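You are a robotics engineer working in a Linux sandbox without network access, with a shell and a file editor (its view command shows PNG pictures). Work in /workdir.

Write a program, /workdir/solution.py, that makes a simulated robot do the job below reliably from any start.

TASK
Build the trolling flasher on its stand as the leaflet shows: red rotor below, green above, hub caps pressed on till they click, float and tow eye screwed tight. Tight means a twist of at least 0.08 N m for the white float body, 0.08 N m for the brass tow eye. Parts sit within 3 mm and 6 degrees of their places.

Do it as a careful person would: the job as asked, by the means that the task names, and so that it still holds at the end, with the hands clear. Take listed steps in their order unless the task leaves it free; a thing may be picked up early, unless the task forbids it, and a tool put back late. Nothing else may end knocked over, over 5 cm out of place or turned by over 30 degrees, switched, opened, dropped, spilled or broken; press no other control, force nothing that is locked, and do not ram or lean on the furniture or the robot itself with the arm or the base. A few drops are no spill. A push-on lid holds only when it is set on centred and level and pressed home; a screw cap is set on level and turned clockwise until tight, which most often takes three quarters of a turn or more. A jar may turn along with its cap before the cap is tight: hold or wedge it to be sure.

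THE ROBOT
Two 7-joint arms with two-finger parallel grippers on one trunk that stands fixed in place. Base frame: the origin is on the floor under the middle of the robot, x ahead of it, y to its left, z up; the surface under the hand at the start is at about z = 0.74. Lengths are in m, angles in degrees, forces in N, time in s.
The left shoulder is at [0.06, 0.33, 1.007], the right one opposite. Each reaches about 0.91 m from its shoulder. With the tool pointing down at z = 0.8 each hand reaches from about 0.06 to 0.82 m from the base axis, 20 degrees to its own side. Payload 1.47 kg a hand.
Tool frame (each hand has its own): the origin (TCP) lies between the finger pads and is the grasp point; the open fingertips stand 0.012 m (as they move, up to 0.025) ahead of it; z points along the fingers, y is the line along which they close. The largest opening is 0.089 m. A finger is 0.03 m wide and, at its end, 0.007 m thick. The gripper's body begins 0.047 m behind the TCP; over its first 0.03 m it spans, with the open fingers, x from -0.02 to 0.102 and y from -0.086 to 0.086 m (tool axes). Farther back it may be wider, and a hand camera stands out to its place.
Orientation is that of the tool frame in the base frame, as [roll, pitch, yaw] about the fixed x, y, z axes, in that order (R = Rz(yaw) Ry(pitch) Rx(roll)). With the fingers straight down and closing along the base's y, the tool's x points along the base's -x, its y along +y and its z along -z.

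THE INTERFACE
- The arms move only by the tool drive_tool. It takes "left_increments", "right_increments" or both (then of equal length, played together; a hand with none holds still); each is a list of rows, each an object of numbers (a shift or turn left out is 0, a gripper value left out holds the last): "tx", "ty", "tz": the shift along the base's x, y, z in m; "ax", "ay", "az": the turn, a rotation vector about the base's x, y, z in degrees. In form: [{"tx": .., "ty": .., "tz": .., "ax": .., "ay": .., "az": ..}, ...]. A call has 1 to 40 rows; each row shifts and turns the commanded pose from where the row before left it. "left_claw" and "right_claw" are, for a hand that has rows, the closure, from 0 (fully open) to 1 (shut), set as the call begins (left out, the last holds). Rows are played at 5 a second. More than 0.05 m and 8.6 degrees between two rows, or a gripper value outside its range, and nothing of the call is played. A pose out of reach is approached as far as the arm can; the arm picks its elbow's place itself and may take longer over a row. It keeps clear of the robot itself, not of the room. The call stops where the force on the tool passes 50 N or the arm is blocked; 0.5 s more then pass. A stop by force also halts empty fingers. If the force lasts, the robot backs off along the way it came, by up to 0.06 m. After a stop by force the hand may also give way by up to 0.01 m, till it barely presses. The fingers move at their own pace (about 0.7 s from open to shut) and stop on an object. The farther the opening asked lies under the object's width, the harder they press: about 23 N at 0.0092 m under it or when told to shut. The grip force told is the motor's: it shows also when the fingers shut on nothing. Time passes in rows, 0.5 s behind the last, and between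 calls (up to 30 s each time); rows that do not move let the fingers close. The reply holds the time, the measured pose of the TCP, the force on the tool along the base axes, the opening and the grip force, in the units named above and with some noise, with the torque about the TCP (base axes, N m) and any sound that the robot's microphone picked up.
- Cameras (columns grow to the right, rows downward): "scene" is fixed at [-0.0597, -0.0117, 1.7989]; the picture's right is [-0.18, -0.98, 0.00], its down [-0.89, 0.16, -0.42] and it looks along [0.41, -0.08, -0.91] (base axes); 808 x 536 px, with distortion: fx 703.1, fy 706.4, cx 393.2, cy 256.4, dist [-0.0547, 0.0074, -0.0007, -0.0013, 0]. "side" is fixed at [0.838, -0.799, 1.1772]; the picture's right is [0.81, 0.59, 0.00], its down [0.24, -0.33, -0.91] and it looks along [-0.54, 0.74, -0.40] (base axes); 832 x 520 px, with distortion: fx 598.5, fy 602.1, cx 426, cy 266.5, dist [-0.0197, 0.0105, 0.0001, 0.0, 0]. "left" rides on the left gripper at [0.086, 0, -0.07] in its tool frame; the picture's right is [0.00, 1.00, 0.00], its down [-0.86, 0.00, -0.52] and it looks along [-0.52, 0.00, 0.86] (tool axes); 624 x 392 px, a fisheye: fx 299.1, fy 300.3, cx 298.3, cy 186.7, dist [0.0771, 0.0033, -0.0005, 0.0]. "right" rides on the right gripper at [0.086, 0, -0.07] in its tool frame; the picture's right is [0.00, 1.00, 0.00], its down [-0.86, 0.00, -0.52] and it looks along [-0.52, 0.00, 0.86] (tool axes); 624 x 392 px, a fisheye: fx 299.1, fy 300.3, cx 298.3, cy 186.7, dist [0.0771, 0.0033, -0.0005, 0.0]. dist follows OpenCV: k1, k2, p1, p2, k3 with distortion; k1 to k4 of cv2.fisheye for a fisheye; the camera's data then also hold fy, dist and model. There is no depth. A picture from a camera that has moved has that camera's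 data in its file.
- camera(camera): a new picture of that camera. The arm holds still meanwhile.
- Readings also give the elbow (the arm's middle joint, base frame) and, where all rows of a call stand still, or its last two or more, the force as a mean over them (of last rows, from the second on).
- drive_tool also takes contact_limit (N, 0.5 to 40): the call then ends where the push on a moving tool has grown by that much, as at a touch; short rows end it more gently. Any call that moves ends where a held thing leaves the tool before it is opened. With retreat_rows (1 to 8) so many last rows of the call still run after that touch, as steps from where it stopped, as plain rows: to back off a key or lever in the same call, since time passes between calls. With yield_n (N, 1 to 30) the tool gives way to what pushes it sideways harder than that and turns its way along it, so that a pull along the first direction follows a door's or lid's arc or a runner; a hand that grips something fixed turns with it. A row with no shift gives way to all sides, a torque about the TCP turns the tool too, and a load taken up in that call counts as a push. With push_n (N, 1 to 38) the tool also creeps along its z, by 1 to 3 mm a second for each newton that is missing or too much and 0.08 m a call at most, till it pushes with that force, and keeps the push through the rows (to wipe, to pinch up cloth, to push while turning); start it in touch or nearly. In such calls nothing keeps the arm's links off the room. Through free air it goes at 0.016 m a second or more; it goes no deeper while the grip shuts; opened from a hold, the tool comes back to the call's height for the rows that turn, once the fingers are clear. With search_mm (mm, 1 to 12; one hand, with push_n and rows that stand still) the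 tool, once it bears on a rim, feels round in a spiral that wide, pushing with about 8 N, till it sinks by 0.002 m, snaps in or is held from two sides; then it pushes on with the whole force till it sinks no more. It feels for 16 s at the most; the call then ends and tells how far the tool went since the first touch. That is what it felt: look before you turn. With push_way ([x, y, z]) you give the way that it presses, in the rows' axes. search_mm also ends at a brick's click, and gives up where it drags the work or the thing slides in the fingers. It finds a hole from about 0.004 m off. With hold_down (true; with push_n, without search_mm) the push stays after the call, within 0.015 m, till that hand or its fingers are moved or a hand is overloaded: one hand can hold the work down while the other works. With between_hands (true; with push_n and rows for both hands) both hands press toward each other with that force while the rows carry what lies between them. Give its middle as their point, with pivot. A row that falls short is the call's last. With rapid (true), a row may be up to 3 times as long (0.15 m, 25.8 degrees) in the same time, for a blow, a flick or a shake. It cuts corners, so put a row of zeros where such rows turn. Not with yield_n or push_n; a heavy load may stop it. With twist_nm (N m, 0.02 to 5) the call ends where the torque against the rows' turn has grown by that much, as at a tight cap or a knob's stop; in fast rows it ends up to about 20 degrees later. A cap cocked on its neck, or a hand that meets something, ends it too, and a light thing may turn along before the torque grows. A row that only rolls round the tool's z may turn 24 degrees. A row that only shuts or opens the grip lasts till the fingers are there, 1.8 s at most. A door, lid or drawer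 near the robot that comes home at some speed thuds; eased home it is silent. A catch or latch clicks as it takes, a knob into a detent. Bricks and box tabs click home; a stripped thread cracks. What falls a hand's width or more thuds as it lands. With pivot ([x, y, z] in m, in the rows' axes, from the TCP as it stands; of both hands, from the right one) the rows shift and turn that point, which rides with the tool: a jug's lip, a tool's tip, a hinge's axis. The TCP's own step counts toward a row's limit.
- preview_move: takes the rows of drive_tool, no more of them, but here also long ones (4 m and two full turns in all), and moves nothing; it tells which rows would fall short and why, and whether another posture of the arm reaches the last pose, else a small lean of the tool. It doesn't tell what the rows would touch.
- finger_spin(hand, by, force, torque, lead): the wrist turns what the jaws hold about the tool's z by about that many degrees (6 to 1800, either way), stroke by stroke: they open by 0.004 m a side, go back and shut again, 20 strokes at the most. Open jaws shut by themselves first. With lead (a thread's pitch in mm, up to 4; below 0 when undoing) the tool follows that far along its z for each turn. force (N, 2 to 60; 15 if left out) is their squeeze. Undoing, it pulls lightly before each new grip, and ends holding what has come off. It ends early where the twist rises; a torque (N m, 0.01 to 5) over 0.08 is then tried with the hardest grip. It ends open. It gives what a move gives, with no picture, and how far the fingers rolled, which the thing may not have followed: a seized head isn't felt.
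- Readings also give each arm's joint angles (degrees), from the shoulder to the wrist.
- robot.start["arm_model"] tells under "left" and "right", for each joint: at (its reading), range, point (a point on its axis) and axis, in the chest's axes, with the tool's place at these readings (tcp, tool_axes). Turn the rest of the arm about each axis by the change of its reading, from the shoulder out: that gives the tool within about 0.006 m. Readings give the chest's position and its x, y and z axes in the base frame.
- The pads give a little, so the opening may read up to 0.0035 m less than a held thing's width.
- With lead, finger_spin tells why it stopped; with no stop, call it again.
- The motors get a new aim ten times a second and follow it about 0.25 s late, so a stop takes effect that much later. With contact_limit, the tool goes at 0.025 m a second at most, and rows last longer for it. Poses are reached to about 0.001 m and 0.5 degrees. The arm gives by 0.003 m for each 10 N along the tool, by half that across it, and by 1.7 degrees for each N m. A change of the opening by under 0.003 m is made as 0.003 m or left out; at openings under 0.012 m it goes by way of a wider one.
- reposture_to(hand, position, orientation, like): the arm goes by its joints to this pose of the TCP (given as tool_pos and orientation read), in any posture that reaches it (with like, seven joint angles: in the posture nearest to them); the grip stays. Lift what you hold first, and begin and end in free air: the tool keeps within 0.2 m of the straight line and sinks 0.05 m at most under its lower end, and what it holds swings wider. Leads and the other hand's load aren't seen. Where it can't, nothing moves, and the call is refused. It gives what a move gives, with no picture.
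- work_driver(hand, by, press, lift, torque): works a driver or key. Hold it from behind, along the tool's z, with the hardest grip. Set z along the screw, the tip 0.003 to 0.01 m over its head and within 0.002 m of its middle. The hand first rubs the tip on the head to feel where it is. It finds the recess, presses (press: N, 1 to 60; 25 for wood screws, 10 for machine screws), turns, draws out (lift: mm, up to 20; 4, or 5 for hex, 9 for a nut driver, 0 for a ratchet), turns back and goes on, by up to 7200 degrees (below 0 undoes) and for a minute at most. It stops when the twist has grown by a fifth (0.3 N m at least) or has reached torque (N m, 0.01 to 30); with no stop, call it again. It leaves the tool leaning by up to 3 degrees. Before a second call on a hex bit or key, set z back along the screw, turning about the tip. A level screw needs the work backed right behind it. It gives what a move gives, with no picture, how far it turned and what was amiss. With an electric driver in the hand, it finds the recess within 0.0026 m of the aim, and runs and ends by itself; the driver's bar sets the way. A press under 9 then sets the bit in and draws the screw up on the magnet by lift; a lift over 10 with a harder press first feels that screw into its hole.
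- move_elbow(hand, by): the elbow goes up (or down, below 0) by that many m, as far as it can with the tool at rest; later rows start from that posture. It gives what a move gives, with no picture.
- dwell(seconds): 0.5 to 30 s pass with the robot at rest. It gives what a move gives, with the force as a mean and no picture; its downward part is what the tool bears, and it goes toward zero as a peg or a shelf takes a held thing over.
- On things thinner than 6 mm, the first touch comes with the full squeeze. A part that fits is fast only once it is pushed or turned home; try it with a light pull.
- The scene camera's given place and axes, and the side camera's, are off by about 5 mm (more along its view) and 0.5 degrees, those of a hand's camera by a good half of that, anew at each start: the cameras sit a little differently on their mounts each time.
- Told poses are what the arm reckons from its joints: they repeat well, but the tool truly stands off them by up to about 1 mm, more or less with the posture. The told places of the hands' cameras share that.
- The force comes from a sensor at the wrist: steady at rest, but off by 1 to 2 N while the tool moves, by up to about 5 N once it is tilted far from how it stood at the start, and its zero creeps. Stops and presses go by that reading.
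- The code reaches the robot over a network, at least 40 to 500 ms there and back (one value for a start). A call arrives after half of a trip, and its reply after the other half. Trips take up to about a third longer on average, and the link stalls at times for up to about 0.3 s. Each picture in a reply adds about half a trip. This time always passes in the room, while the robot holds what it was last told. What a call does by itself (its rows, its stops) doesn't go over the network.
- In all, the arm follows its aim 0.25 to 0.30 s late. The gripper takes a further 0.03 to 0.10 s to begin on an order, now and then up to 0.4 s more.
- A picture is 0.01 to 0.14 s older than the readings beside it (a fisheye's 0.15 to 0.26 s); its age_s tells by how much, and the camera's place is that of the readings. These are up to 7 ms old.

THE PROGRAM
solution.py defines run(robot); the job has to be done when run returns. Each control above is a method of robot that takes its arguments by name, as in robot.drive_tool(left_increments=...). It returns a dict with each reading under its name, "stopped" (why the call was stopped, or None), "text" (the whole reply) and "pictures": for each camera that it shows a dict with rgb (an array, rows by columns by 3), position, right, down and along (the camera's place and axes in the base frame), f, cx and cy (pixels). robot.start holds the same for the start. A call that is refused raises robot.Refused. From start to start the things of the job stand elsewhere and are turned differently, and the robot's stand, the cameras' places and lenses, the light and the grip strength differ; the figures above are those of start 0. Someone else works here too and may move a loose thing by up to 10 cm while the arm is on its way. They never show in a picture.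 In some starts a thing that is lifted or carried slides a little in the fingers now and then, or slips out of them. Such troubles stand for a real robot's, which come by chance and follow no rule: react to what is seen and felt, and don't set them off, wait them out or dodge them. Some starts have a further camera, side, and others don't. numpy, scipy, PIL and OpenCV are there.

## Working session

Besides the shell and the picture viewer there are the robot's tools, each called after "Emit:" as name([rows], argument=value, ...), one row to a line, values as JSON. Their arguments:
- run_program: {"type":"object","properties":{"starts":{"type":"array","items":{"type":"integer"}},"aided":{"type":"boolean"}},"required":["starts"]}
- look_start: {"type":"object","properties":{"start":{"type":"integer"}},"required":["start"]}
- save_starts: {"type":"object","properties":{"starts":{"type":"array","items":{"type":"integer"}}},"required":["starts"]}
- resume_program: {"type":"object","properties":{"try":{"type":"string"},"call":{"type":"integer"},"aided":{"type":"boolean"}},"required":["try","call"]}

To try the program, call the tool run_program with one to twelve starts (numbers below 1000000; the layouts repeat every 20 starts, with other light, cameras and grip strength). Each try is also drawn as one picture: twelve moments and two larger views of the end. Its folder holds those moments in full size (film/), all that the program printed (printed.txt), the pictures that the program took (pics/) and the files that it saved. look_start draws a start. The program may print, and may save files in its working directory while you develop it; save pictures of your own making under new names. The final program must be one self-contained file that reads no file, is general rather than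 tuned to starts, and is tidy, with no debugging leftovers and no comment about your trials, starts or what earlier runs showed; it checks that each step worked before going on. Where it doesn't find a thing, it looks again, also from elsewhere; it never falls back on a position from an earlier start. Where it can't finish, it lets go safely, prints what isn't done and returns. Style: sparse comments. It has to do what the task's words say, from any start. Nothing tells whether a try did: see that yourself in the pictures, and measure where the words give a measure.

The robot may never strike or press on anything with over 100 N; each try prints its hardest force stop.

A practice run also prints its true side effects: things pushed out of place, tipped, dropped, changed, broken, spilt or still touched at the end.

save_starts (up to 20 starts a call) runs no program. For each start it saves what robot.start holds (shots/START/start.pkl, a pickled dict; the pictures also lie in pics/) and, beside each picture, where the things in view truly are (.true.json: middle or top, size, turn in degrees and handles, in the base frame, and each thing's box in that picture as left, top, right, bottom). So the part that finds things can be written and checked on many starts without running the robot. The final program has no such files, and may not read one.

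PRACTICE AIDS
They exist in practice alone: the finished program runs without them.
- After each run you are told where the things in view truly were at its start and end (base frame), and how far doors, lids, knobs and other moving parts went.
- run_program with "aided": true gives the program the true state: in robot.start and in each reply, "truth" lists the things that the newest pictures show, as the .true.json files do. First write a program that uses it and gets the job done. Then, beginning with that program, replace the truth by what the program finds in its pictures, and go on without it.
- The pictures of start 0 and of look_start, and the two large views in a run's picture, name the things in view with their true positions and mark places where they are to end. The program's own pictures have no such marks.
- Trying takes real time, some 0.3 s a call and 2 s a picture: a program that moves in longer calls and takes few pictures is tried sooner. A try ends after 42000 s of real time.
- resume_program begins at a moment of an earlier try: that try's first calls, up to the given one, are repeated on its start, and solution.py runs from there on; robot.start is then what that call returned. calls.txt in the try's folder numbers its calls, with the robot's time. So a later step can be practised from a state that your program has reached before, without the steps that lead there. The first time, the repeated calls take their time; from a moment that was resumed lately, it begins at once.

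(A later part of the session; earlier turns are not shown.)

```bash
cd /workdir; sed -n 1,350p src/l_job.py
```

```text
# ----------------------------------------------------------------- the job

PARKS = [(0.42, 0.38, 0.97), (0.36, 0.45, 1.0), (0.3, 0.42, 1.08), (0.3, 0.6, 1.0), (0.15, 0.62, 1.08)]
IN_HAND = (3, 0.6, 3, 1.5, 8, 1.5)
# Where a part is tried, one after the other, until it goes in.
PECKS = [0.9 * MM * math.sqrt(k) * turn(Z * 137.5 * k) @ X for k in range(14)]


def perch(x, y, z):
    return pointing_down(180, [x, y, z]) @ pose(turn(Y * 15))


def landmarks(shape, T):
    return apply(T, shape.cloud[::len(shape.cloud) // 30 + 1])


def borne_out(verdict, colours=0.7, edges=0.35):
    return verdict[1] > colours and verdict[2] > edges


def fit_held(hand, views, play):
    """The held part's pose, with the views' offsets. Where it does not fit at once, it has slid along the pads."""
    kind, T, axes = hand.held, hand.T @ hand.grip, hand.T[:3, :3]
    pads = apply(hand.T, Z * 0.018)

    def fit(start):
        S, offsets = refine(kind.shape, start, views, (8, 4, 3, 2, 2), IN_HAND, axes, play, apply(inv(start), pads))
        return judge(kind.shape, S, views, offsets), unspun(kind, S, T), offsets

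    best = fit(T)
    if not borne_out(best[0], 0.88, 0.6):
        slid = np.array([shifted(turned(T, turn(axes[:, 1] * a), pads), axes @ [x, 0, z] * MM)
                         for x, z, a in box(range(-8, 9, 4), range(-4, 13, 4), (-12, 0, 12))])
        merits = rough_merit(kind, slid[:, :3, :3], slid[:, :3, :3] @ kind.core + slid[:, :3, 3], views)
        other = max((fit(S) for S in slid[np.argsort(-merits)[:4]]), key=lambda found: found[0][0])
        note('slid?', best[0][:3], other[0][:3], gap(other[1], T))
        if other[0][0] > best[0][0] + 0.15 * abs(best[0][0]) and other[0][2] > best[0][2] + 0.03:
            best = other
    note('grip', hand.name, (apply(best[1] @ inv(T), pads) - pads) @ axes / MM, turn_of(best[1] @ inv(T)) @ axes, 'judge', *best[0][1:3], 'opening', hand.opening)
    if not borne_out(best[0], 0.45, 0.3):
        raise Setback(f'the {kind.name} is not to be made out in the fingers')
    return best[1:]


def present_grasp(hand):
    return Grasps([(inv(hand.grip), hand.width, 0, True, 0)])


def over(hand, seat, height):
    """The tool's pose that holds the part at this height over the seat."""
    return shifted(seat, seat[:3, 2] * height) @ inv(hand.grip)


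def height_over(hand, seat):
    return apply(inv(seat) @ hand.T, hand.grip[:3, 3])[2]


def swivel_opening(hand):
    """How far the fingers open to be clear of their part, also while they turn round it."""
    return hand.width + {'eye': 34, 'float': 10}.get(hand.held.sort, 2 * LEEWAY)


def moved_much(kind, A, B):
    return norm(apply(A, kind.core) - apply(B, kind.core)) > 3 * MM or gap(A, B)[1] > 6


class Job:
    def __init__(self, robot):
        self.rig = Rig(robot)
        self.hands = list(self.rig.hands.values())
        self.room, self.tower, self.loose = None, Tower(None), []
        self.surveys, self.surveyed, self.undone = 0, False, []
        self.offered, self.unseen, self.slack = None, False, False
        self.start_afresh()

    def start_afresh(self):
        self.setbacks, self.since, self.misses, self.fastened = 0, 0, [], False
        for hand in self.hands:
            hand.tried = []

    @property
    def holder(self):
        return next((hand for hand in self.hands if hand.held), None)

    def bodies(self, but=None):
        """The parts, with the next one on its seat as long as it may be there unseen."""
        unseen = [(self.tower.wanted.shape, self.room.stand @ self.offered)] if self.unseen and not self.holder else []
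        return bodies_of(thing for thing in self.loose + self.tower.parts if thing is not but) + unseen

    def space(self, hand=None, but=None):
        return Space(self.room, self.bodies(but), [hand.other.stance()] if hand else [])

    # Moving about

    def follow(self, hand, goal, roundabout=False):
        legs = self.space(hand).route(hand, goal, roundabout)
        if roundabout: note('roundabout', hand.name, legs and len(legs))
        for T, q in legs or ():
            if q is None:
                hand.glide(T)
            else:
                hand.reposture(T, q)
        return legs is not None

    def park(self, hand, stances=()):
        """Takes the hand out of the way of these stances of the other arm."""
        for roundabout, (x, y, z) in itertools.product((False, True), PARKS):
            goal = perch(x, y * hand.side, z)
            q = hand.chain.posture(goal)
            if q is not None and Space(self.room, self.bodies(), stances).clearance(hand.stance(goal, q), 0.03) > 0.025:
                if gap(hand.T, goal)[0] < 0.01 or self.follow(hand, goal, roundabout):
                    return

    def get_to(self, hand, goal):
        """Takes the hand to the goal if there is a way. The other makes way if it has to and holds nothing."""
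        q = hand.chain.posture(goal)
        if q is None:
            return False
        there = hand.stance(goal, q)
        roomy = hand.other.held or Space(self.room, [], [hand.other.stance()]).from_others(there, 0.02) > 0.015
        if roomy and self.follow(hand, goal):
            return True
        if not hand.other.held:
            note('making way for', hand.name)
            self.park(hand.other, [there])
            if self.follow(hand, goal):
                return True
        note('by way of the park', hand.name)
        self.park(hand, [hand.other.stance()])
        return self.follow(hand, goal) or self.follow(hand, goal, True)

    def travel(self, hand, goal):
        if not self.get_to(hand, goal):
            raise Blocked(f'the {hand.name} hand has no free way')

    def open_up(self, hand):
        if hand.opening < OPEN - 2:
            for rise in (0, 0.02, 0.04, 0.07):
                T = shifted(hand.T, Z * rise)
                if self.space(hand).clearance(hand.stance(T, opening=OPEN), 0.005) > 0.004:
                    break
            if rise:
                self.travel(hand, T)
            hand.jaws(OPEN)

    # Looking

    def look_at(self, hand, points, bodies, others=None, **wishes):
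        """Takes the hand to where its camera shows the points."""
        self.open_up(hand)
        space = Space(self.room, self.bodies(), [] if others is None else others)
        banned = []
        while len(banned) < 6:
            goal = plan_look(hand, points, space, bodies + self.room.fixtures, banned, **wishes)
            if goal is None:
                break
            if self.follow(hand, goal) if hand.other.held else self.get_to(hand, goal):
                return
            note('viewpoint out of reach')
            banned.append(goal)
        raise Blocked('there is no place to look from')

    def view(self, hand, but=None):
        view = hand.look()
        view.blockers = self.room.fixtures + self.bodies(but)
        for shape, T in self.bodies(but) + [(STAND, self.room.stand)]:
            view.claim(shape, T)
        return view

    def scene(self):
        picture = self.rig.robot.camera(camera='scene')['pictures']['scene']
        return View(picture, colour_cast([picture['rgb']]))

    def find_trays(self):
        views = []
        for x, y in ((0.42, 0.38), (0.48, 0.27), (0.35, 0.22)):
            for hand in self.hands:
                goal = perch(x, y * hand.side, 0.97)
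                hand.reposture(goal, hand.chain.posture(goal))
                views += hand.tune([hand.look()])
            ground = Ground(views + [self.scene()])
            if len(ground.trays()) == 2:
                self.room = self.tower.room = Room(ground)
                self.room.trays = [(TRAY, T) for T in ground.trays()]
                return
        raise Setback('the trays are not to be seen')

    def survey(self):
        """Looks over the whole table for the trays, the stand and the parts that are still loose."""
        if self.room is None:
            self.find_trays()
        views, spread = [], 1 + 0.25 * (self.surveys % 3)
        for hand, (_, tray) in zip(self.hands, self.room.trays):
            self.open_up(hand)
            own = []
            for x, y in ((-0.06, -0.15), (0.03, -0.15), (0.03, 0), (-0.06, 0), (-0.06, 0.15), (0.03, 0.15)):
                for z in (0.94, 0.98, 1.02):
                    goal = perch(*(tray[:2, 3] + spread * np.array([x, y * hand.side])), z)
                    q = hand.chain.posture(goal)
                    if q is not None and self.space().clearance(hand.stance(goal, q), 0.02) > 0.015 and self.get_to(hand, goal):
                        own.append(hand.look())
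                        break
            views += hand.tune(own) if self.room.stand is None else own
        self.surveys += 1
        self.map_table(views)
        for view in views:
            view.blockers = self.room.fixtures + bodies_of(self.tower.parts)
            for shape, T in [(STAND, self.room.stand)] + bodies_of(self.tower.parts):
                view.claim(shape, T)
        things = find_things([kind for kind in KINDS.values() if self.tower.needs(kind)], views, self.room)
        self.loose = [thing for thing in things if not self.tower.touches(thing.core)]
        self.surveyed = True
        note('survey', self.room.stand[:2, 3], heading(self.room.stand[:3, 0]), [(t.kind.name, (t.core * 1000).round().astype(int).tolist(), round(angle(t.T[:3, 2], Z)), round(t.merit)) for t in self.loose])

    def map_table(self, views):
        ground = Ground(views + [self.scene()])
        trays, stand = ground.trays(), ground.stand()
        if self.room.stand is None:
            if len(trays) < 2 or stand is None:
                raise Lost('the trays or the stand are not to be seen')
            self.room = self.tower.room = Room(ground)
            self.room.stand = fit_flat(STAND, stand, views, (0, 90))[1]
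        elif stand is not None and gap(stand, self.room.stand)[0] > 0.01:
            yaw = wrap(heading(stand[:3, 0]) - heading(self.room.stand[:3, 0]), 180)
            stand = pose(turn(Z * yaw) @ self.room.stand[:3, :3], stand[:3, 3])
            fits = fit_flat(STAND, stand, views, (0, -90 * np.sign(yaw))), fit_flat(STAND, self.room.stand, views, (0,))
            self.tower.move(max(fits, key=lambda fit: fit[0])[1] @ inv(self.room.stand))
            note('stand refitted', fits[0][0], fits[1][0], self.room.stand[:2, 3])
        if len(trays) == 2:
            self.room.fit_trays(trays, views)

    def two_views(self, points, but, rise):
        hand, views = self.hands[int(points[:, 1].mean() < self.room.stand[1, 3])], []
        for _ in range(2):
            side = views[0].eye - points.mean(0) if views else None
            hiders = bodies_of(thing for thing in self.loose + self.tower.parts if thing is not but)
            self.look_at(hand, points, hiders, side=side, apart_by=45, rise=rise)
            views.append(self.view(hand, but))
        return views

    def missed(self, thing):
        return sum(norm(thing.core - place) < 0.015 for place in self.misses)

    def examine(self, thing, kind):
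        """Measures a loose part from close by, and returns the views."""
        views = self.two_views(landmarks(thing.shape, thing.T), thing, 55)
        doubtful = kind.sort == 'eye' or self.missed(thing) or thing.merit == np.inf
        found = identify({kind, thing.kind}, thing.core, views, self.room, thing, doubtful)
        note('examined', found.kind.name, found.lie, found.merit, 'moved', (found.core - thing.core) / MM, 'tilt', angle(thing.T[:3, 2], Z), angle(found.T[:3, 2], Z), *judge(found.shape, found.T, views)[1:3])
        show('examine ' + thing.kind.name, views, [(found.shape, found.T)], apply(found.T, found.shape.middle), max(0.025, found.shape.radius * 1.2))
        if found.merit < 60:
            self.misses.append(thing.core)
            raise Lost(f'the {thing.kind.name} is not where it was')
        vars(thing).update(vars(found))
        return views

    def likely(self, kind):
        """The loose parts of a kind, or else those that it may have been mistaken for."""
        ranked = sorted(self.loose, key=lambda thing: -thing.merit / (1 + self.missed(thing)))
        own = [thing for thing in ranked if thing.kind is kind][:self.tower.needs(kind)]
        alike = [thing for thing in ranked if thing.kind.colour == kind.colour and thing not in own
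                 and sum(other.kind is thing.kind for other in ranked) > self.tower.needs(thing.kind)]
        return own or alike

    # Taking a part

    def grasp(self, hand, kind, grasps, g, goal, bodies, anyhow=False):
        """Goes in from the standoff and shuts the fingers on the part."""
        width, start = grasps.width[g], backed(goal, (goal[:3, 3] - hand.T[:3, 3]) @ goal[:3, 2])
        space = Space(self.room, bodies)
        gape = max((GAPE, GAPE + 1, GAPE + 2), key=lambda gape: 0.2 * gape + min(
            space.of_bodies(gripper(backed(goal, back), width + 2 * gape)[:1], 0.005) / MM for back in (0, 0.01)))
        hand.drive([start], width + 2 * gape, rest=1)
        hand.feel(goal, 0.005, 5)
        note('at grasp', (hand.T[:3, 3] - goal[:3, 3]) @ goal[:3, :3] / MM, hand.force, 'gape', gape)
        if gap(hand.T, goal)[0] < 2.5 * MM:
            hand.jaws(0)
            note('shut', hand.opening, 'of', width, hand.force, self.rig.reply[hand.name + '_grasp_force'])
            if hand.opening > 0.5 and (abs(hand.opening - width) < 2.5 or anyhow):
                hand.held, hand.grip, hand.width, hand.sets = kind, inv(grasps.T[g]), hand.opening, grasps.sets[g]
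                return
            hand.jaws(max(width, hand.opening) + 2 * gape)
        hand.glide(start)
        raise Lost(f'the fingers missed the {kind.name}')

    def stand_off(self, hand, goal, width):
        """Takes the hand to the start of its way in, with the fingers as wide as there is room for."""
        goal = backed(goal, STANDOFF)
        q = hand.chain.posture(goal)
        if q is None:
            raise Setback(f'the {hand.name} arm does not reach')
        space = Space(self.room, self.bodies(), [hand.other.stance()] if hand.other.held else [])
        opening = next((o for o in (OPEN, 65, 45) if o > width + 2 * GAPE
                        and space.clearance(hand.stance(goal, q, o), 0.008) > 0.007), width + 2 * GAPE)
        if opening < hand.opening - 2:
            hand.jaws(opening)
        self.travel(hand, goal)

    def holds(self, thing, grasps):
        places = twins(thing.kind, thing.T) if grasps is grasps_of(thing.kind) else np.array([thing.T])
        return {hand: Holds(hand, grasps, places, self.space(but=thing), False) for hand in self.hands}

    def last_look(self, hand, thing, views):
        """A part's pose as the hand that is about to take it sees it."""
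        kind, view = thing.kind, self.view(hand, thing)
        if thing.lie == 'built':
            view.claimed[:] = 0
        reaches = (10,) * (thing.lie == 'built') + (5, 3, 2, 2)
        T, offsets = refine(kind.shape, thing.T, [view] + views, reaches, SLACKS[thing.lie], play=0.8)
        T = unspun(kind, shifted(T, offsets[0]), thing.T)
        verdict = judge(kind.shape, T, [view])
        note('last look', (apply(T, kind.core) - thing.core) / MM, gap(T, thing.T)[1], *verdict[1:3])
        show('last look', [view], [(kind.shape, T)], thing.core)
        if not borne_out(verdict, 0.5 if kind.sort == 'eye' else 0.65, 0.3):
            raise Lost(f'the {kind.name} has been moved')
        return T

    def pick(self, thing, views, plan):
        """Takes hold of a part as planned."""
        kind, (_, hand, grasps, g, place, purpose) = thing.kind, plan
        goal = place @ grasps.T[g]
        note('plan', plan[0], hand.name, 'width', grasps.width[g], 'q', grasps.cost[g], 'lean', angle(goal[:3, 2], -Z), purpose, 'model' if grasps is grasps_of(kind) else 'rough')
        hand.tried.append(goal)
        self.stand_off(hand, goal, grasps.width[g])
        self.misses.append(thing.core)
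        T = self.last_look(hand, thing, views)
        self.grasp(hand, kind, grasps, g, T @ inv(thing.T) @ goal, self.bodies(thing) + [(kind.shape, T)], purpose == 'move')
        self.loose.remove(thing)
        self.since = self.setbacks
        return hand

    def lift(self, hand):
        """Raises the held part off what it lies on, or off the rod."""
        low = apply(hand.T @ hand.grip, hand.held.shape.vertices)[:, 2].min()
        threaded = self.tower.parts and norm((hand.T @ hand.grip - self.room.stand)[:2, 3]) < 0.008
        hand.glide(shifted(hand.order, Z * max(LIFT, self.tower.top() + 0.012 - low if threaded else 0)))

    def ends(self):
        grasps, seats = grasps_of(self.tower.wanted), self.tower.seats()
        return {hand: Holds(hand, grasps, seats, self.space(), True) for hand in self.hands}

    def fetch(self):
        """Picks up the next part. One that is hemmed in is first moved into the open."""
        kind, ends, hemmed = self.tower.wanted, self.ends(), []
        for thing in self.likely(kind):
            views = self.examine(thing, kind)
            if thing.kind is kind:
                plan = plan_fetch(self.holds(thing, grasps_of(kind)), ends)
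                if plan:
```

```bash
cd /workdir; sed -n 351,700p src/l_job.py
```

```text
                    return self.lift(self.pick(thing, views, plan))
                note('no plan')
                hemmed.append((thing, views))
        for rough, (thing, views) in itertools.product((False, True), hemmed):
            grasps = rough_grasps(kind, thing.T) if rough else grasps_of(kind)
            plan = plan_pick(self.holds(thing, grasps), 'move', lambda hand: 0, lambda hand, g: (0,))
            if plan:
                hand = self.pick(thing, views, plan)
                self.lift(hand)
                self.put_down(hand)
                raise Setback(f'the {kind.name} had to be moved into the open')
        raise Lost(f'there is no {kind.name} to be had')

    def put_down(self, hand):
        """Lays the held part where there is room, upright if the grip allows."""
        kind, space = hand.held, self.space()
        spots, ups = space.open_spots(), [*(kind.ups or [Z]), -hand.grip[2, :3]]
        for drop, up in itertools.product((0.001, 0.005, 0.012), ups):
            places = rests(kind, up, spots, drop, space)
            found = len(places) and Holds(hand, present_grasp(hand), places, space, False).exact(0)
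            if found and self.get_to(hand, shifted(found[1], Z * 0.03) @ inv(hand.grip)):
                hand.feel(shifted(hand.order, Z * -0.031), 0.003, 3)
                self.loose.append(Thing(kind, hand.T @ hand.grip, merit=np.inf))
                self.offered, self.unseen = None, False
                note('put down', found[1][:3, 3], 'up', up, 'drop', drop / MM, (hand.T @ hand.grip - found[1])[:3, 3] / MM)
                hand.let_go()
                return hand.glide(backed(hand.order, STANDOFF))
        raise Setback(f'there is no place to lay the {kind.name} down')

    def hand_over(self, giver):
        taker, kind, ends = giver.other, giver.held, self.ends()
        grasps = grasps_of(kind)
        found = taking_over(inv(giver.grip), giver.width, ends[taker])
        place = found and plan_meeting(giver, grasps.T[found[1]], grasps.width[found[1]], self.space())
        if place is None:
            self.put_down(giver)
            raise Setback(f'the {kind.name} cannot be handed over as it is held')
        g = found[1]
        note('hand over', found[0], 'width', grasps.width[g], 'q', grasps.cost[g], 'at', place[:3, 3])
        self.open_up(taker)
        self.travel(giver, place @ inv(giver.grip))
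        self.stand_off(taker, giver.T @ giver.grip @ grasps.T[g], grasps.width[g])
        views, before = [taker.look(), giver.look()], giver.T @ giver.grip
        T, offsets = fit_held(giver, views, 0.8)
        show('hand over', views, [(kind.shape, T)], apply(T, kind.core), 0.04)
        giver.grip = inv(giver.T) @ shifted(T, offsets[1])
        if moved_much(kind, giver.T @ giver.grip, before) and taking_over(inv(giver.grip), giver.width, ends[taker], g) is None:
            raise Setback(f'the {kind.name} has slid in the fingers')
        T = shifted(T, offsets[0])
        self.grasp(taker, kind, grasps, g, T @ grasps.T[g], [(kind.shape, T)] + gripper(T @ inv(giver.grip), giver.opening))
        giver.let_go()
        giver.glide(backed(giver.order, STANDOFF))

    # Setting it on

    def seat_for(self, hand, seats):
        """The seat on which the hand can set its part as it holds it, or None."""
        if hand.held.sort in SCREWED:
            seats = seats[np.abs(hand.chain.roll(seats @ inv(hand.grip))) < 45]
        found = hand.sets and len(seats) and Holds(hand, present_grasp(hand), seats, self.space(), True).exact(0)
        return found[1] if found else None

    def sight(self, views, loose):
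        """Finds the tower in the views, and lines them up with the first. Returns how far off its model is."""
        F = pose(None, [*self.room.stand[:2, 3], self.tower.top()])
        shape, rest = self.tower.landmark(F)
        for view in views:
            view.blockers = rest + loose

        def fit(spin):
            T, offsets = refine(shape, F @ pose(turn(Z * spin)), views, (10, 5, 3, 2, 2), (4, 4, 0.7, 1, 1, 8), play=1.0,
                                pivot=np.zeros(3))
            return judge(shape, T, views, offsets), T, offsets

        best = fit(0)
        for spins in self.tower.spins():
            if not borne_out(best[0], 0.85, 0.62):
                other = max(map(fit, spins), key=lambda found: found[0][0])
                note('spun?', best[0][:3], other[0][:3], turn_of(other[1]))
                best = other if other[0][0] > best[0][0] + 0.02 * abs(best[0][0]) else best
        verdict, T, offsets = best
        note('sight', (T[:3, 3] + offsets[0] - F[:3, 3]) / MM, turn_of(T), 'apart', (offsets[1] - offsets[0]) / MM, *verdict[1:3])
        if not borne_out(verdict, 0.62, 0.3):
            show('no tower', views, [(shape, T)], F[:3, 3], 0.06)
            raise Lost('the stand is not as it was')
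        T = shifted(T, offsets[0])
        for view, offset in zip(views, offsets):
            view.trim = offsets[0] - offset
            view.T, view.blockers = shifted(view.T, view.trim), rest + [(shape, T)]
        return T @ inv(F)

    def aim(self, hand):
        """Measures the held part and the tower against each other. Returns the sighting and its views."""
        views = [hand.look(), hand.other.look()]
        D = self.sight(views, [(hand.held.shape, hand.T @ hand.grip)])
        hand.grip = inv(hand.T) @ fit_held(hand, views, 0.25)[0]
        show('aim ' + hand.held.name, views, [(hand.held.shape, hand.T @ hand.grip), views[0].blockers[-1]], apply(hand.T, hand.grip[:3, 3]), 0.035, 360)
        return D, views

    def watch(self, hand, seat):
        """Takes the other hand to where it sees the part go in, out of the way of all that follows."""
        entry, T = self.tower.entry(), seat @ inv(hand.grip)
        mouth = apply(seat, Z * entry)
        poses = [shifted(T, Z * h) for h in np.linspace(0, entry + 0.035, 3 + int(entry / 0.02))]
        if hand.held.sort in SCREWED:
            poses += [turned(shifted(T, Z * h), turn(Z * a), mouth) for h in (0, 0.035) for a in range(-90, 91, 30) if a]
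        self.look_at(hand.other, mouth + box((-0.005, 0.005), (-0.005, 0.005), (0, 0.004, 0.009)),
                     bodies_of(self.tower.parts) + gripper(shifted(T, Z * (entry + 0.004)), hand.width),
                     [hand.stance(S, opening=swivel_opening(hand)) for S in poses],
                     side=apply(hand.T, MOUNT[:3, 3]) - mouth, rise=30)

    def set_on(self, hand, nominal):
        kind, grip, above = hand.held, hand.grip, over(hand, nominal, self.tower.entry() + 0.022)
        if (backed(hand.other.T, 0.1) - self.room.stand)[1, 3] * hand.other.side < 0.03:
            self.park(hand.other, [hand.stance()])
        self.travel(hand, above)
        self.watch(hand, nominal)
        D, views = self.aim(hand)
        if gap(D @ nominal, nominal)[0] > 0.007 or kind.sort == 'vane' and abs(heading(D[:3, 0])) > 6:
            self.tower.follow(D)
            raise Setback('the tower has shifted')
        if moved_much(kind, grip, hand.grip) and self.seat_for(hand, np.array([nominal])) is None:
            raise Setback(f'the {kind.name} has slid in the fingers')
        self.offered = inv(self.room.stand) @ nominal
        if not self.insert(hand, D @ nominal):
            hand.glide(shifted(hand.order, Z * 0.015))
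            raise Setback(f'the {kind.name} does not go in')
        later = [hand.look(), hand.other.look()]
        for view, before in zip(later, views):
            view.T, view.blockers = shifted(view.T, before.trim), before.blockers
        T = self.find_on_tower(later, [D @ nominal], [0])
        if T is None and kind.sort == 'eye' and self.fastened:
            T = D @ nominal
        if T is None or not self.accept(T, D):
            self.tower.follow(D)
            if not self.mend():
                raise Lost(f'the {kind.name} is not in its place')

    def insert(self, hand, seat):
        """Brings the part home and lets go. Where it lands on the rim, it is tried round about. Tells whether it went in."""
        entry, screwed = self.tower.entry(), hand.held.sort in SCREWED
        hand.drive(line(hand.order, over(hand, seat, entry + 0.004), 0.01), rest=5 * screwed)
        free = hand.force[2]
        note('before descent', apply(inv(seat) @ hand.T, hand.grip[:3, 3]) / MM, 'entry', entry / MM, 'lean', angle(hand.T[:3, 2], -Z), free)
        for offset in PECKS:
            place = shifted(seat, offset)
            if offset.any():
                raised, height = shifted(hand.order, Z * 0.003), max(height_over(hand, seat) + 0.003, entry + 0.002)
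                hand.drive([raised] + line(raised, over(hand, place, height), 0.01, 8))
            mouth = over(hand, place, max(entry - 0.008, 0))
            hand.drive(line(hand.order, mouth, 0.0015) + line(mouth, over(hand, place, -0.002), 0.003), contact_limit=6)
            note('down', apply(inv(seat) @ hand.T, hand.grip[:3, 3]) / MM, hand.force)
            if screwed and self.screw_on(hand, seat, free):
                return True
            if not screwed and height_over(hand, seat) < entry - 0.003:
                self.push_home(hand, seat)
                return True
        return False

    def screw_on(self, hand, seat, free):
        """Screws the part down if it has taken the thread, so that a light pull feels the tower's weight."""
        turning, opening, turns = Turning(hand, seat), swivel_opening(hand), 4.2 if hand.held.sort == 'float' else 6
        turning.to(90, 8, 0.0015, twist_nm=0.1)
        down = hand.order
        hand.drive([shifted(down, Z * 0.0055)], rest=6)
        note('pulled', turning.reached, hand.force[2] - free)
        if hand.force[2] > free - 0.8:
            return False
        with hand.leaving(opening, seat[:3, 2] * 0.035):
            hand.drive([down])
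            self.fastened = turning.screw(180, opening, turns)
        return True

    def push_home(self, hand, seat):
        """Pushes a part that has gone in onto its seat. One that jams on a rod slides down when it is let go."""
        sort, height, axis = hand.held.sort, height_over(hand, seat), seat[:3, 2]
        with hand.leaving(hand.width + 2 * LEEWAY, axis * 0.035):
            if sort == 'cap':
                self.fastened = self.press(hand, seat)
            elif sort in ('keel', 'vane') and height > 0.002:
                hand.feel(shifted(hand.order, axis * -(height + 0.004)), 0.0015, 13)
                note('pushed on', height_over(hand, seat) / MM, hand.force)

    def press(self, hand, seat):
        """Presses a cap on. Tells whether it clicked."""
        if height_over(hand, seat) > 0.004:
            hand.let_go()
            hand.feel(over(hand, seat, 0.001), 0.003, 6)
            hand.jaws(0)
        self.rig.sounds = ''
        for limit in (22, 31, 40):
            hand.feel(shifted(hand.order, seat[:3, 2] * -0.036), 0.001, limit)
            note('pressed', limit, hand.T[:3, 3] / MM, self.rig.sounds)
            if 'snap' in self.rig.sounds or 'click' in self.rig.sounds:
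                return True
        return False

    def tighten(self):
        """Turns the topmost part tight with a new grip: the float by its body, as its thin rod slips in the fingers."""
        part = self.tower.parts[-1]
        plans = {hand: plan_stroke(hand, part, self.space(but=part)) for hand in self.hands}
        hand = min(plans, key=lambda hand: plans[hand][0])
        (cost, stroke), (grasp, span) = plans[hand], WRENCHES[part.kind.sort]
        note('wrench', hand.name, cost, stroke[0][1], stroke[-1][1])
        if cost == np.inf:
            raise Setback(f'the {part.kind.name} cannot be reached')
        self.park(hand.other, [hand.stance(T, q, OPEN) for T, q in stroke])
        self.stand_off(hand, stroke[0][0], grasp.width[0])
        shift = apply(self.last_look(hand, part, []), part.kind.core) - part.core
        T = shifted(part.T, shift)
        self.grasp(hand, part.kind, grasp, 0, shifted(stroke[0][0], shift), self.bodies(part))
        opening = swivel_opening(hand)
        with hand.leaving(opening, Z * 0.02):
            self.slack = not Turning(hand, T, span / 2).screw(span, opening, 5)
        hand.glide(backed(hand.order, STANDOFF))
        if self.slack:
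            raise Setback(f'the {part.kind.name} does not get tight')
        self.start_afresh()

    # Checking

    def find_on_tower(self, views, seats, heights):
        """The pose of the next part, if the views show it on or over one of the seats."""
        kind, fits = self.tower.wanted, []
        lean = 4 if kind.sort == 'vane' else 2
        for seat, height in itertools.product(seats, heights):
            for spin in range(0, 180, 30) if kind.sort == 'eye' else [0]:
                T = seat @ pose(turn(Z * spin), Z * height)
                for reaches in (8, 4, 3), (2, 2):
                    T, offsets = refine(kind.shape, T, views, reaches, (2, 2, 4, lean, lean, 15), play=0.4, pivot=np.zeros(3))
                    T = best_spin(kind, T, views) if kind.sort == 'hub' and reaches[0] > 2 else T
                fits.append((judge(kind.shape, T, views, offsets), T, seat))
        verdict, T, seat = max(fits, key=lambda fit: fit[0][0])
        note('on tower', kind.name, (inv(seat) @ T)[:3, 3] / MM, turn_of(inv(seat) @ T), *verdict[1:3])
        show('placed ' + kind.name, views, [(kind.shape, T), views[0].blockers[-1]], apply(seat, Z * 0.01), 0.04, 360)
        return T if borne_out(verdict, 0.5 if kind.sort == 'eye' else 0.72, 0.45) else None

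    def accept(self, T, D):
        """Counts the next part as built if it sits, and is fast where it has to be."""
        kind = self.tower.wanted
        seat = min(self.tower.seats(), key=lambda seat: sum(gap(D @ seat, T)))
        unheard = kind.sort == 'cap' and not self.fastened
        if not sits(kind, T, D @ seat) or unheard and self.setbacks < 4:
            return False
        self.undone += [f'no click from the {kind.name}'] * unheard
        spin = heading((inv(D) @ T @ inv(seat))[:3, 0]) if kind.sort in ('hub', 'eye') else 0
        self.tower.parts.append(Thing(kind, seat @ pose(turn(Z * spin)), 'built'))
        self.tower.follow(D)
        self.loose = [thing for thing in self.loose if not self.tower.touches(thing.core)]
        self.offered, self.unseen = None, False
        self.slack = kind.sort in SCREWED and not self.fastened
        self.start_afresh()
        return True

    def mend(self):
        """Looks whether the next part is on the tower, and goes on from there if it is."""
        kind, seats, entry = self.tower.wanted, self.tower.seats(), self.tower.entry()
        seats = seats if kind.sort == 'vane' else seats[:1]
        self.loose, self.unseen = [thing for thing in self.loose if thing.lie != 'built'], True
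        views = self.two_views(np.vstack([apply(T, box((-0.01, 0.01), (-0.01, 0.01), (0.005, 0.012))) for T in seats]), None, 35)
        self.unseen = False
        for view in views:
            view.claimed[:] = 0
        D = self.sight(views, [(kind.shape, seats[0])] * (kind.sort != 'vane'))
        T = self.find_on_tower(views, D @ seats, np.arange(0, entry + 0.002, 0.007))
        if T is None:
            self.tower.follow(D)
            return False
        if self.accept(T, D):
            return True
        thing, seat = Thing(kind, T, 'built'), D @ seats[0]
        self.loose = [thing] + [other for other in self.loose if norm(other.core - thing.core) > 0.012]
        plan = plan_fetch(self.holds(thing, grasps_of(kind)), self.ends())
        if not plan:
            raise Lost(f'the {kind.name} is stuck on the tower')
        hand = self.pick(thing, views, plan)
        if kind.sort == 'cap' and plan.purpose == 'set' and height_over(hand, seat) < entry - 0.003:
            self.push_home(hand, seat)
        else:
            self.lift(hand)
        raise Setback(f'the {kind.name} did not sit right')

    # The whole of it

    def advance(self):
        """Takes the next part one stage further."""
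        hand = self.holder
        if hand and (not self.surveyed or self.setbacks - self.since > 2):
            return self.put_down(hand)
        if not self.surveyed:
            return self.survey()
        checkpoint(self)
        if hand:
            seat = self.seat_for(hand, self.tower.seats())
            return self.hand_over(hand) if seat is None else self.set_on(hand, seat)
        if self.slack and (self.setbacks < 3 or self.tower.complete):
            return self.tighten()
        if self.offered is None or not self.mend():
            self.fetch()

    def regroup(self):
        for hand in 2 * self.hands:
            self.park(hand, [hand.other.stance()])

    def withdraw(self, hand):
        for move in (self.put_down, self.park) if hand.held else (self.park,):
            try:
                move(hand)
            except (Setback, self.rig.robot.Refused):
                if hand.held:
                    hand.held = None
                    hand.feel(shifted(hand.order, Z * -0.3), 0.01, 4)
                    hand.let_go()

    def build(self):
        trouble, blocked = None, False
        while (self.slack or not self.tower.complete) and self.setbacks < 9:
            try:
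                if blocked:
                    blocked = False
                    self.regroup()
                self.advance()
            except (Setback, self.rig.robot.Refused) as setback:
                note('SETBACK', type(setback).__name__, setback)
                trouble, self.setbacks = setback, self.setbacks + 1
                self.surveyed &= not isinstance(setback, Lost)
                blocked, self.unseen = isinstance(setback, Blocked), self.offered is not None
        for hand in self.hands if self.room else ():
            self.withdraw(hand)
        left = [f'tightening the {part.kind.name}' for part in self.tower.parts[-1:] if self.slack]
        left += [name for name, _ in STEPS[len(self.tower.parts):]]
        if left:
            self.undone.append(', '.join(left) + f' ({trouble})')
        print('Not done: ' + '; '.join(self.undone) if self.undone else 'The flasher is built.')


def run(robot):
    resumed(Job, robot).build()
```

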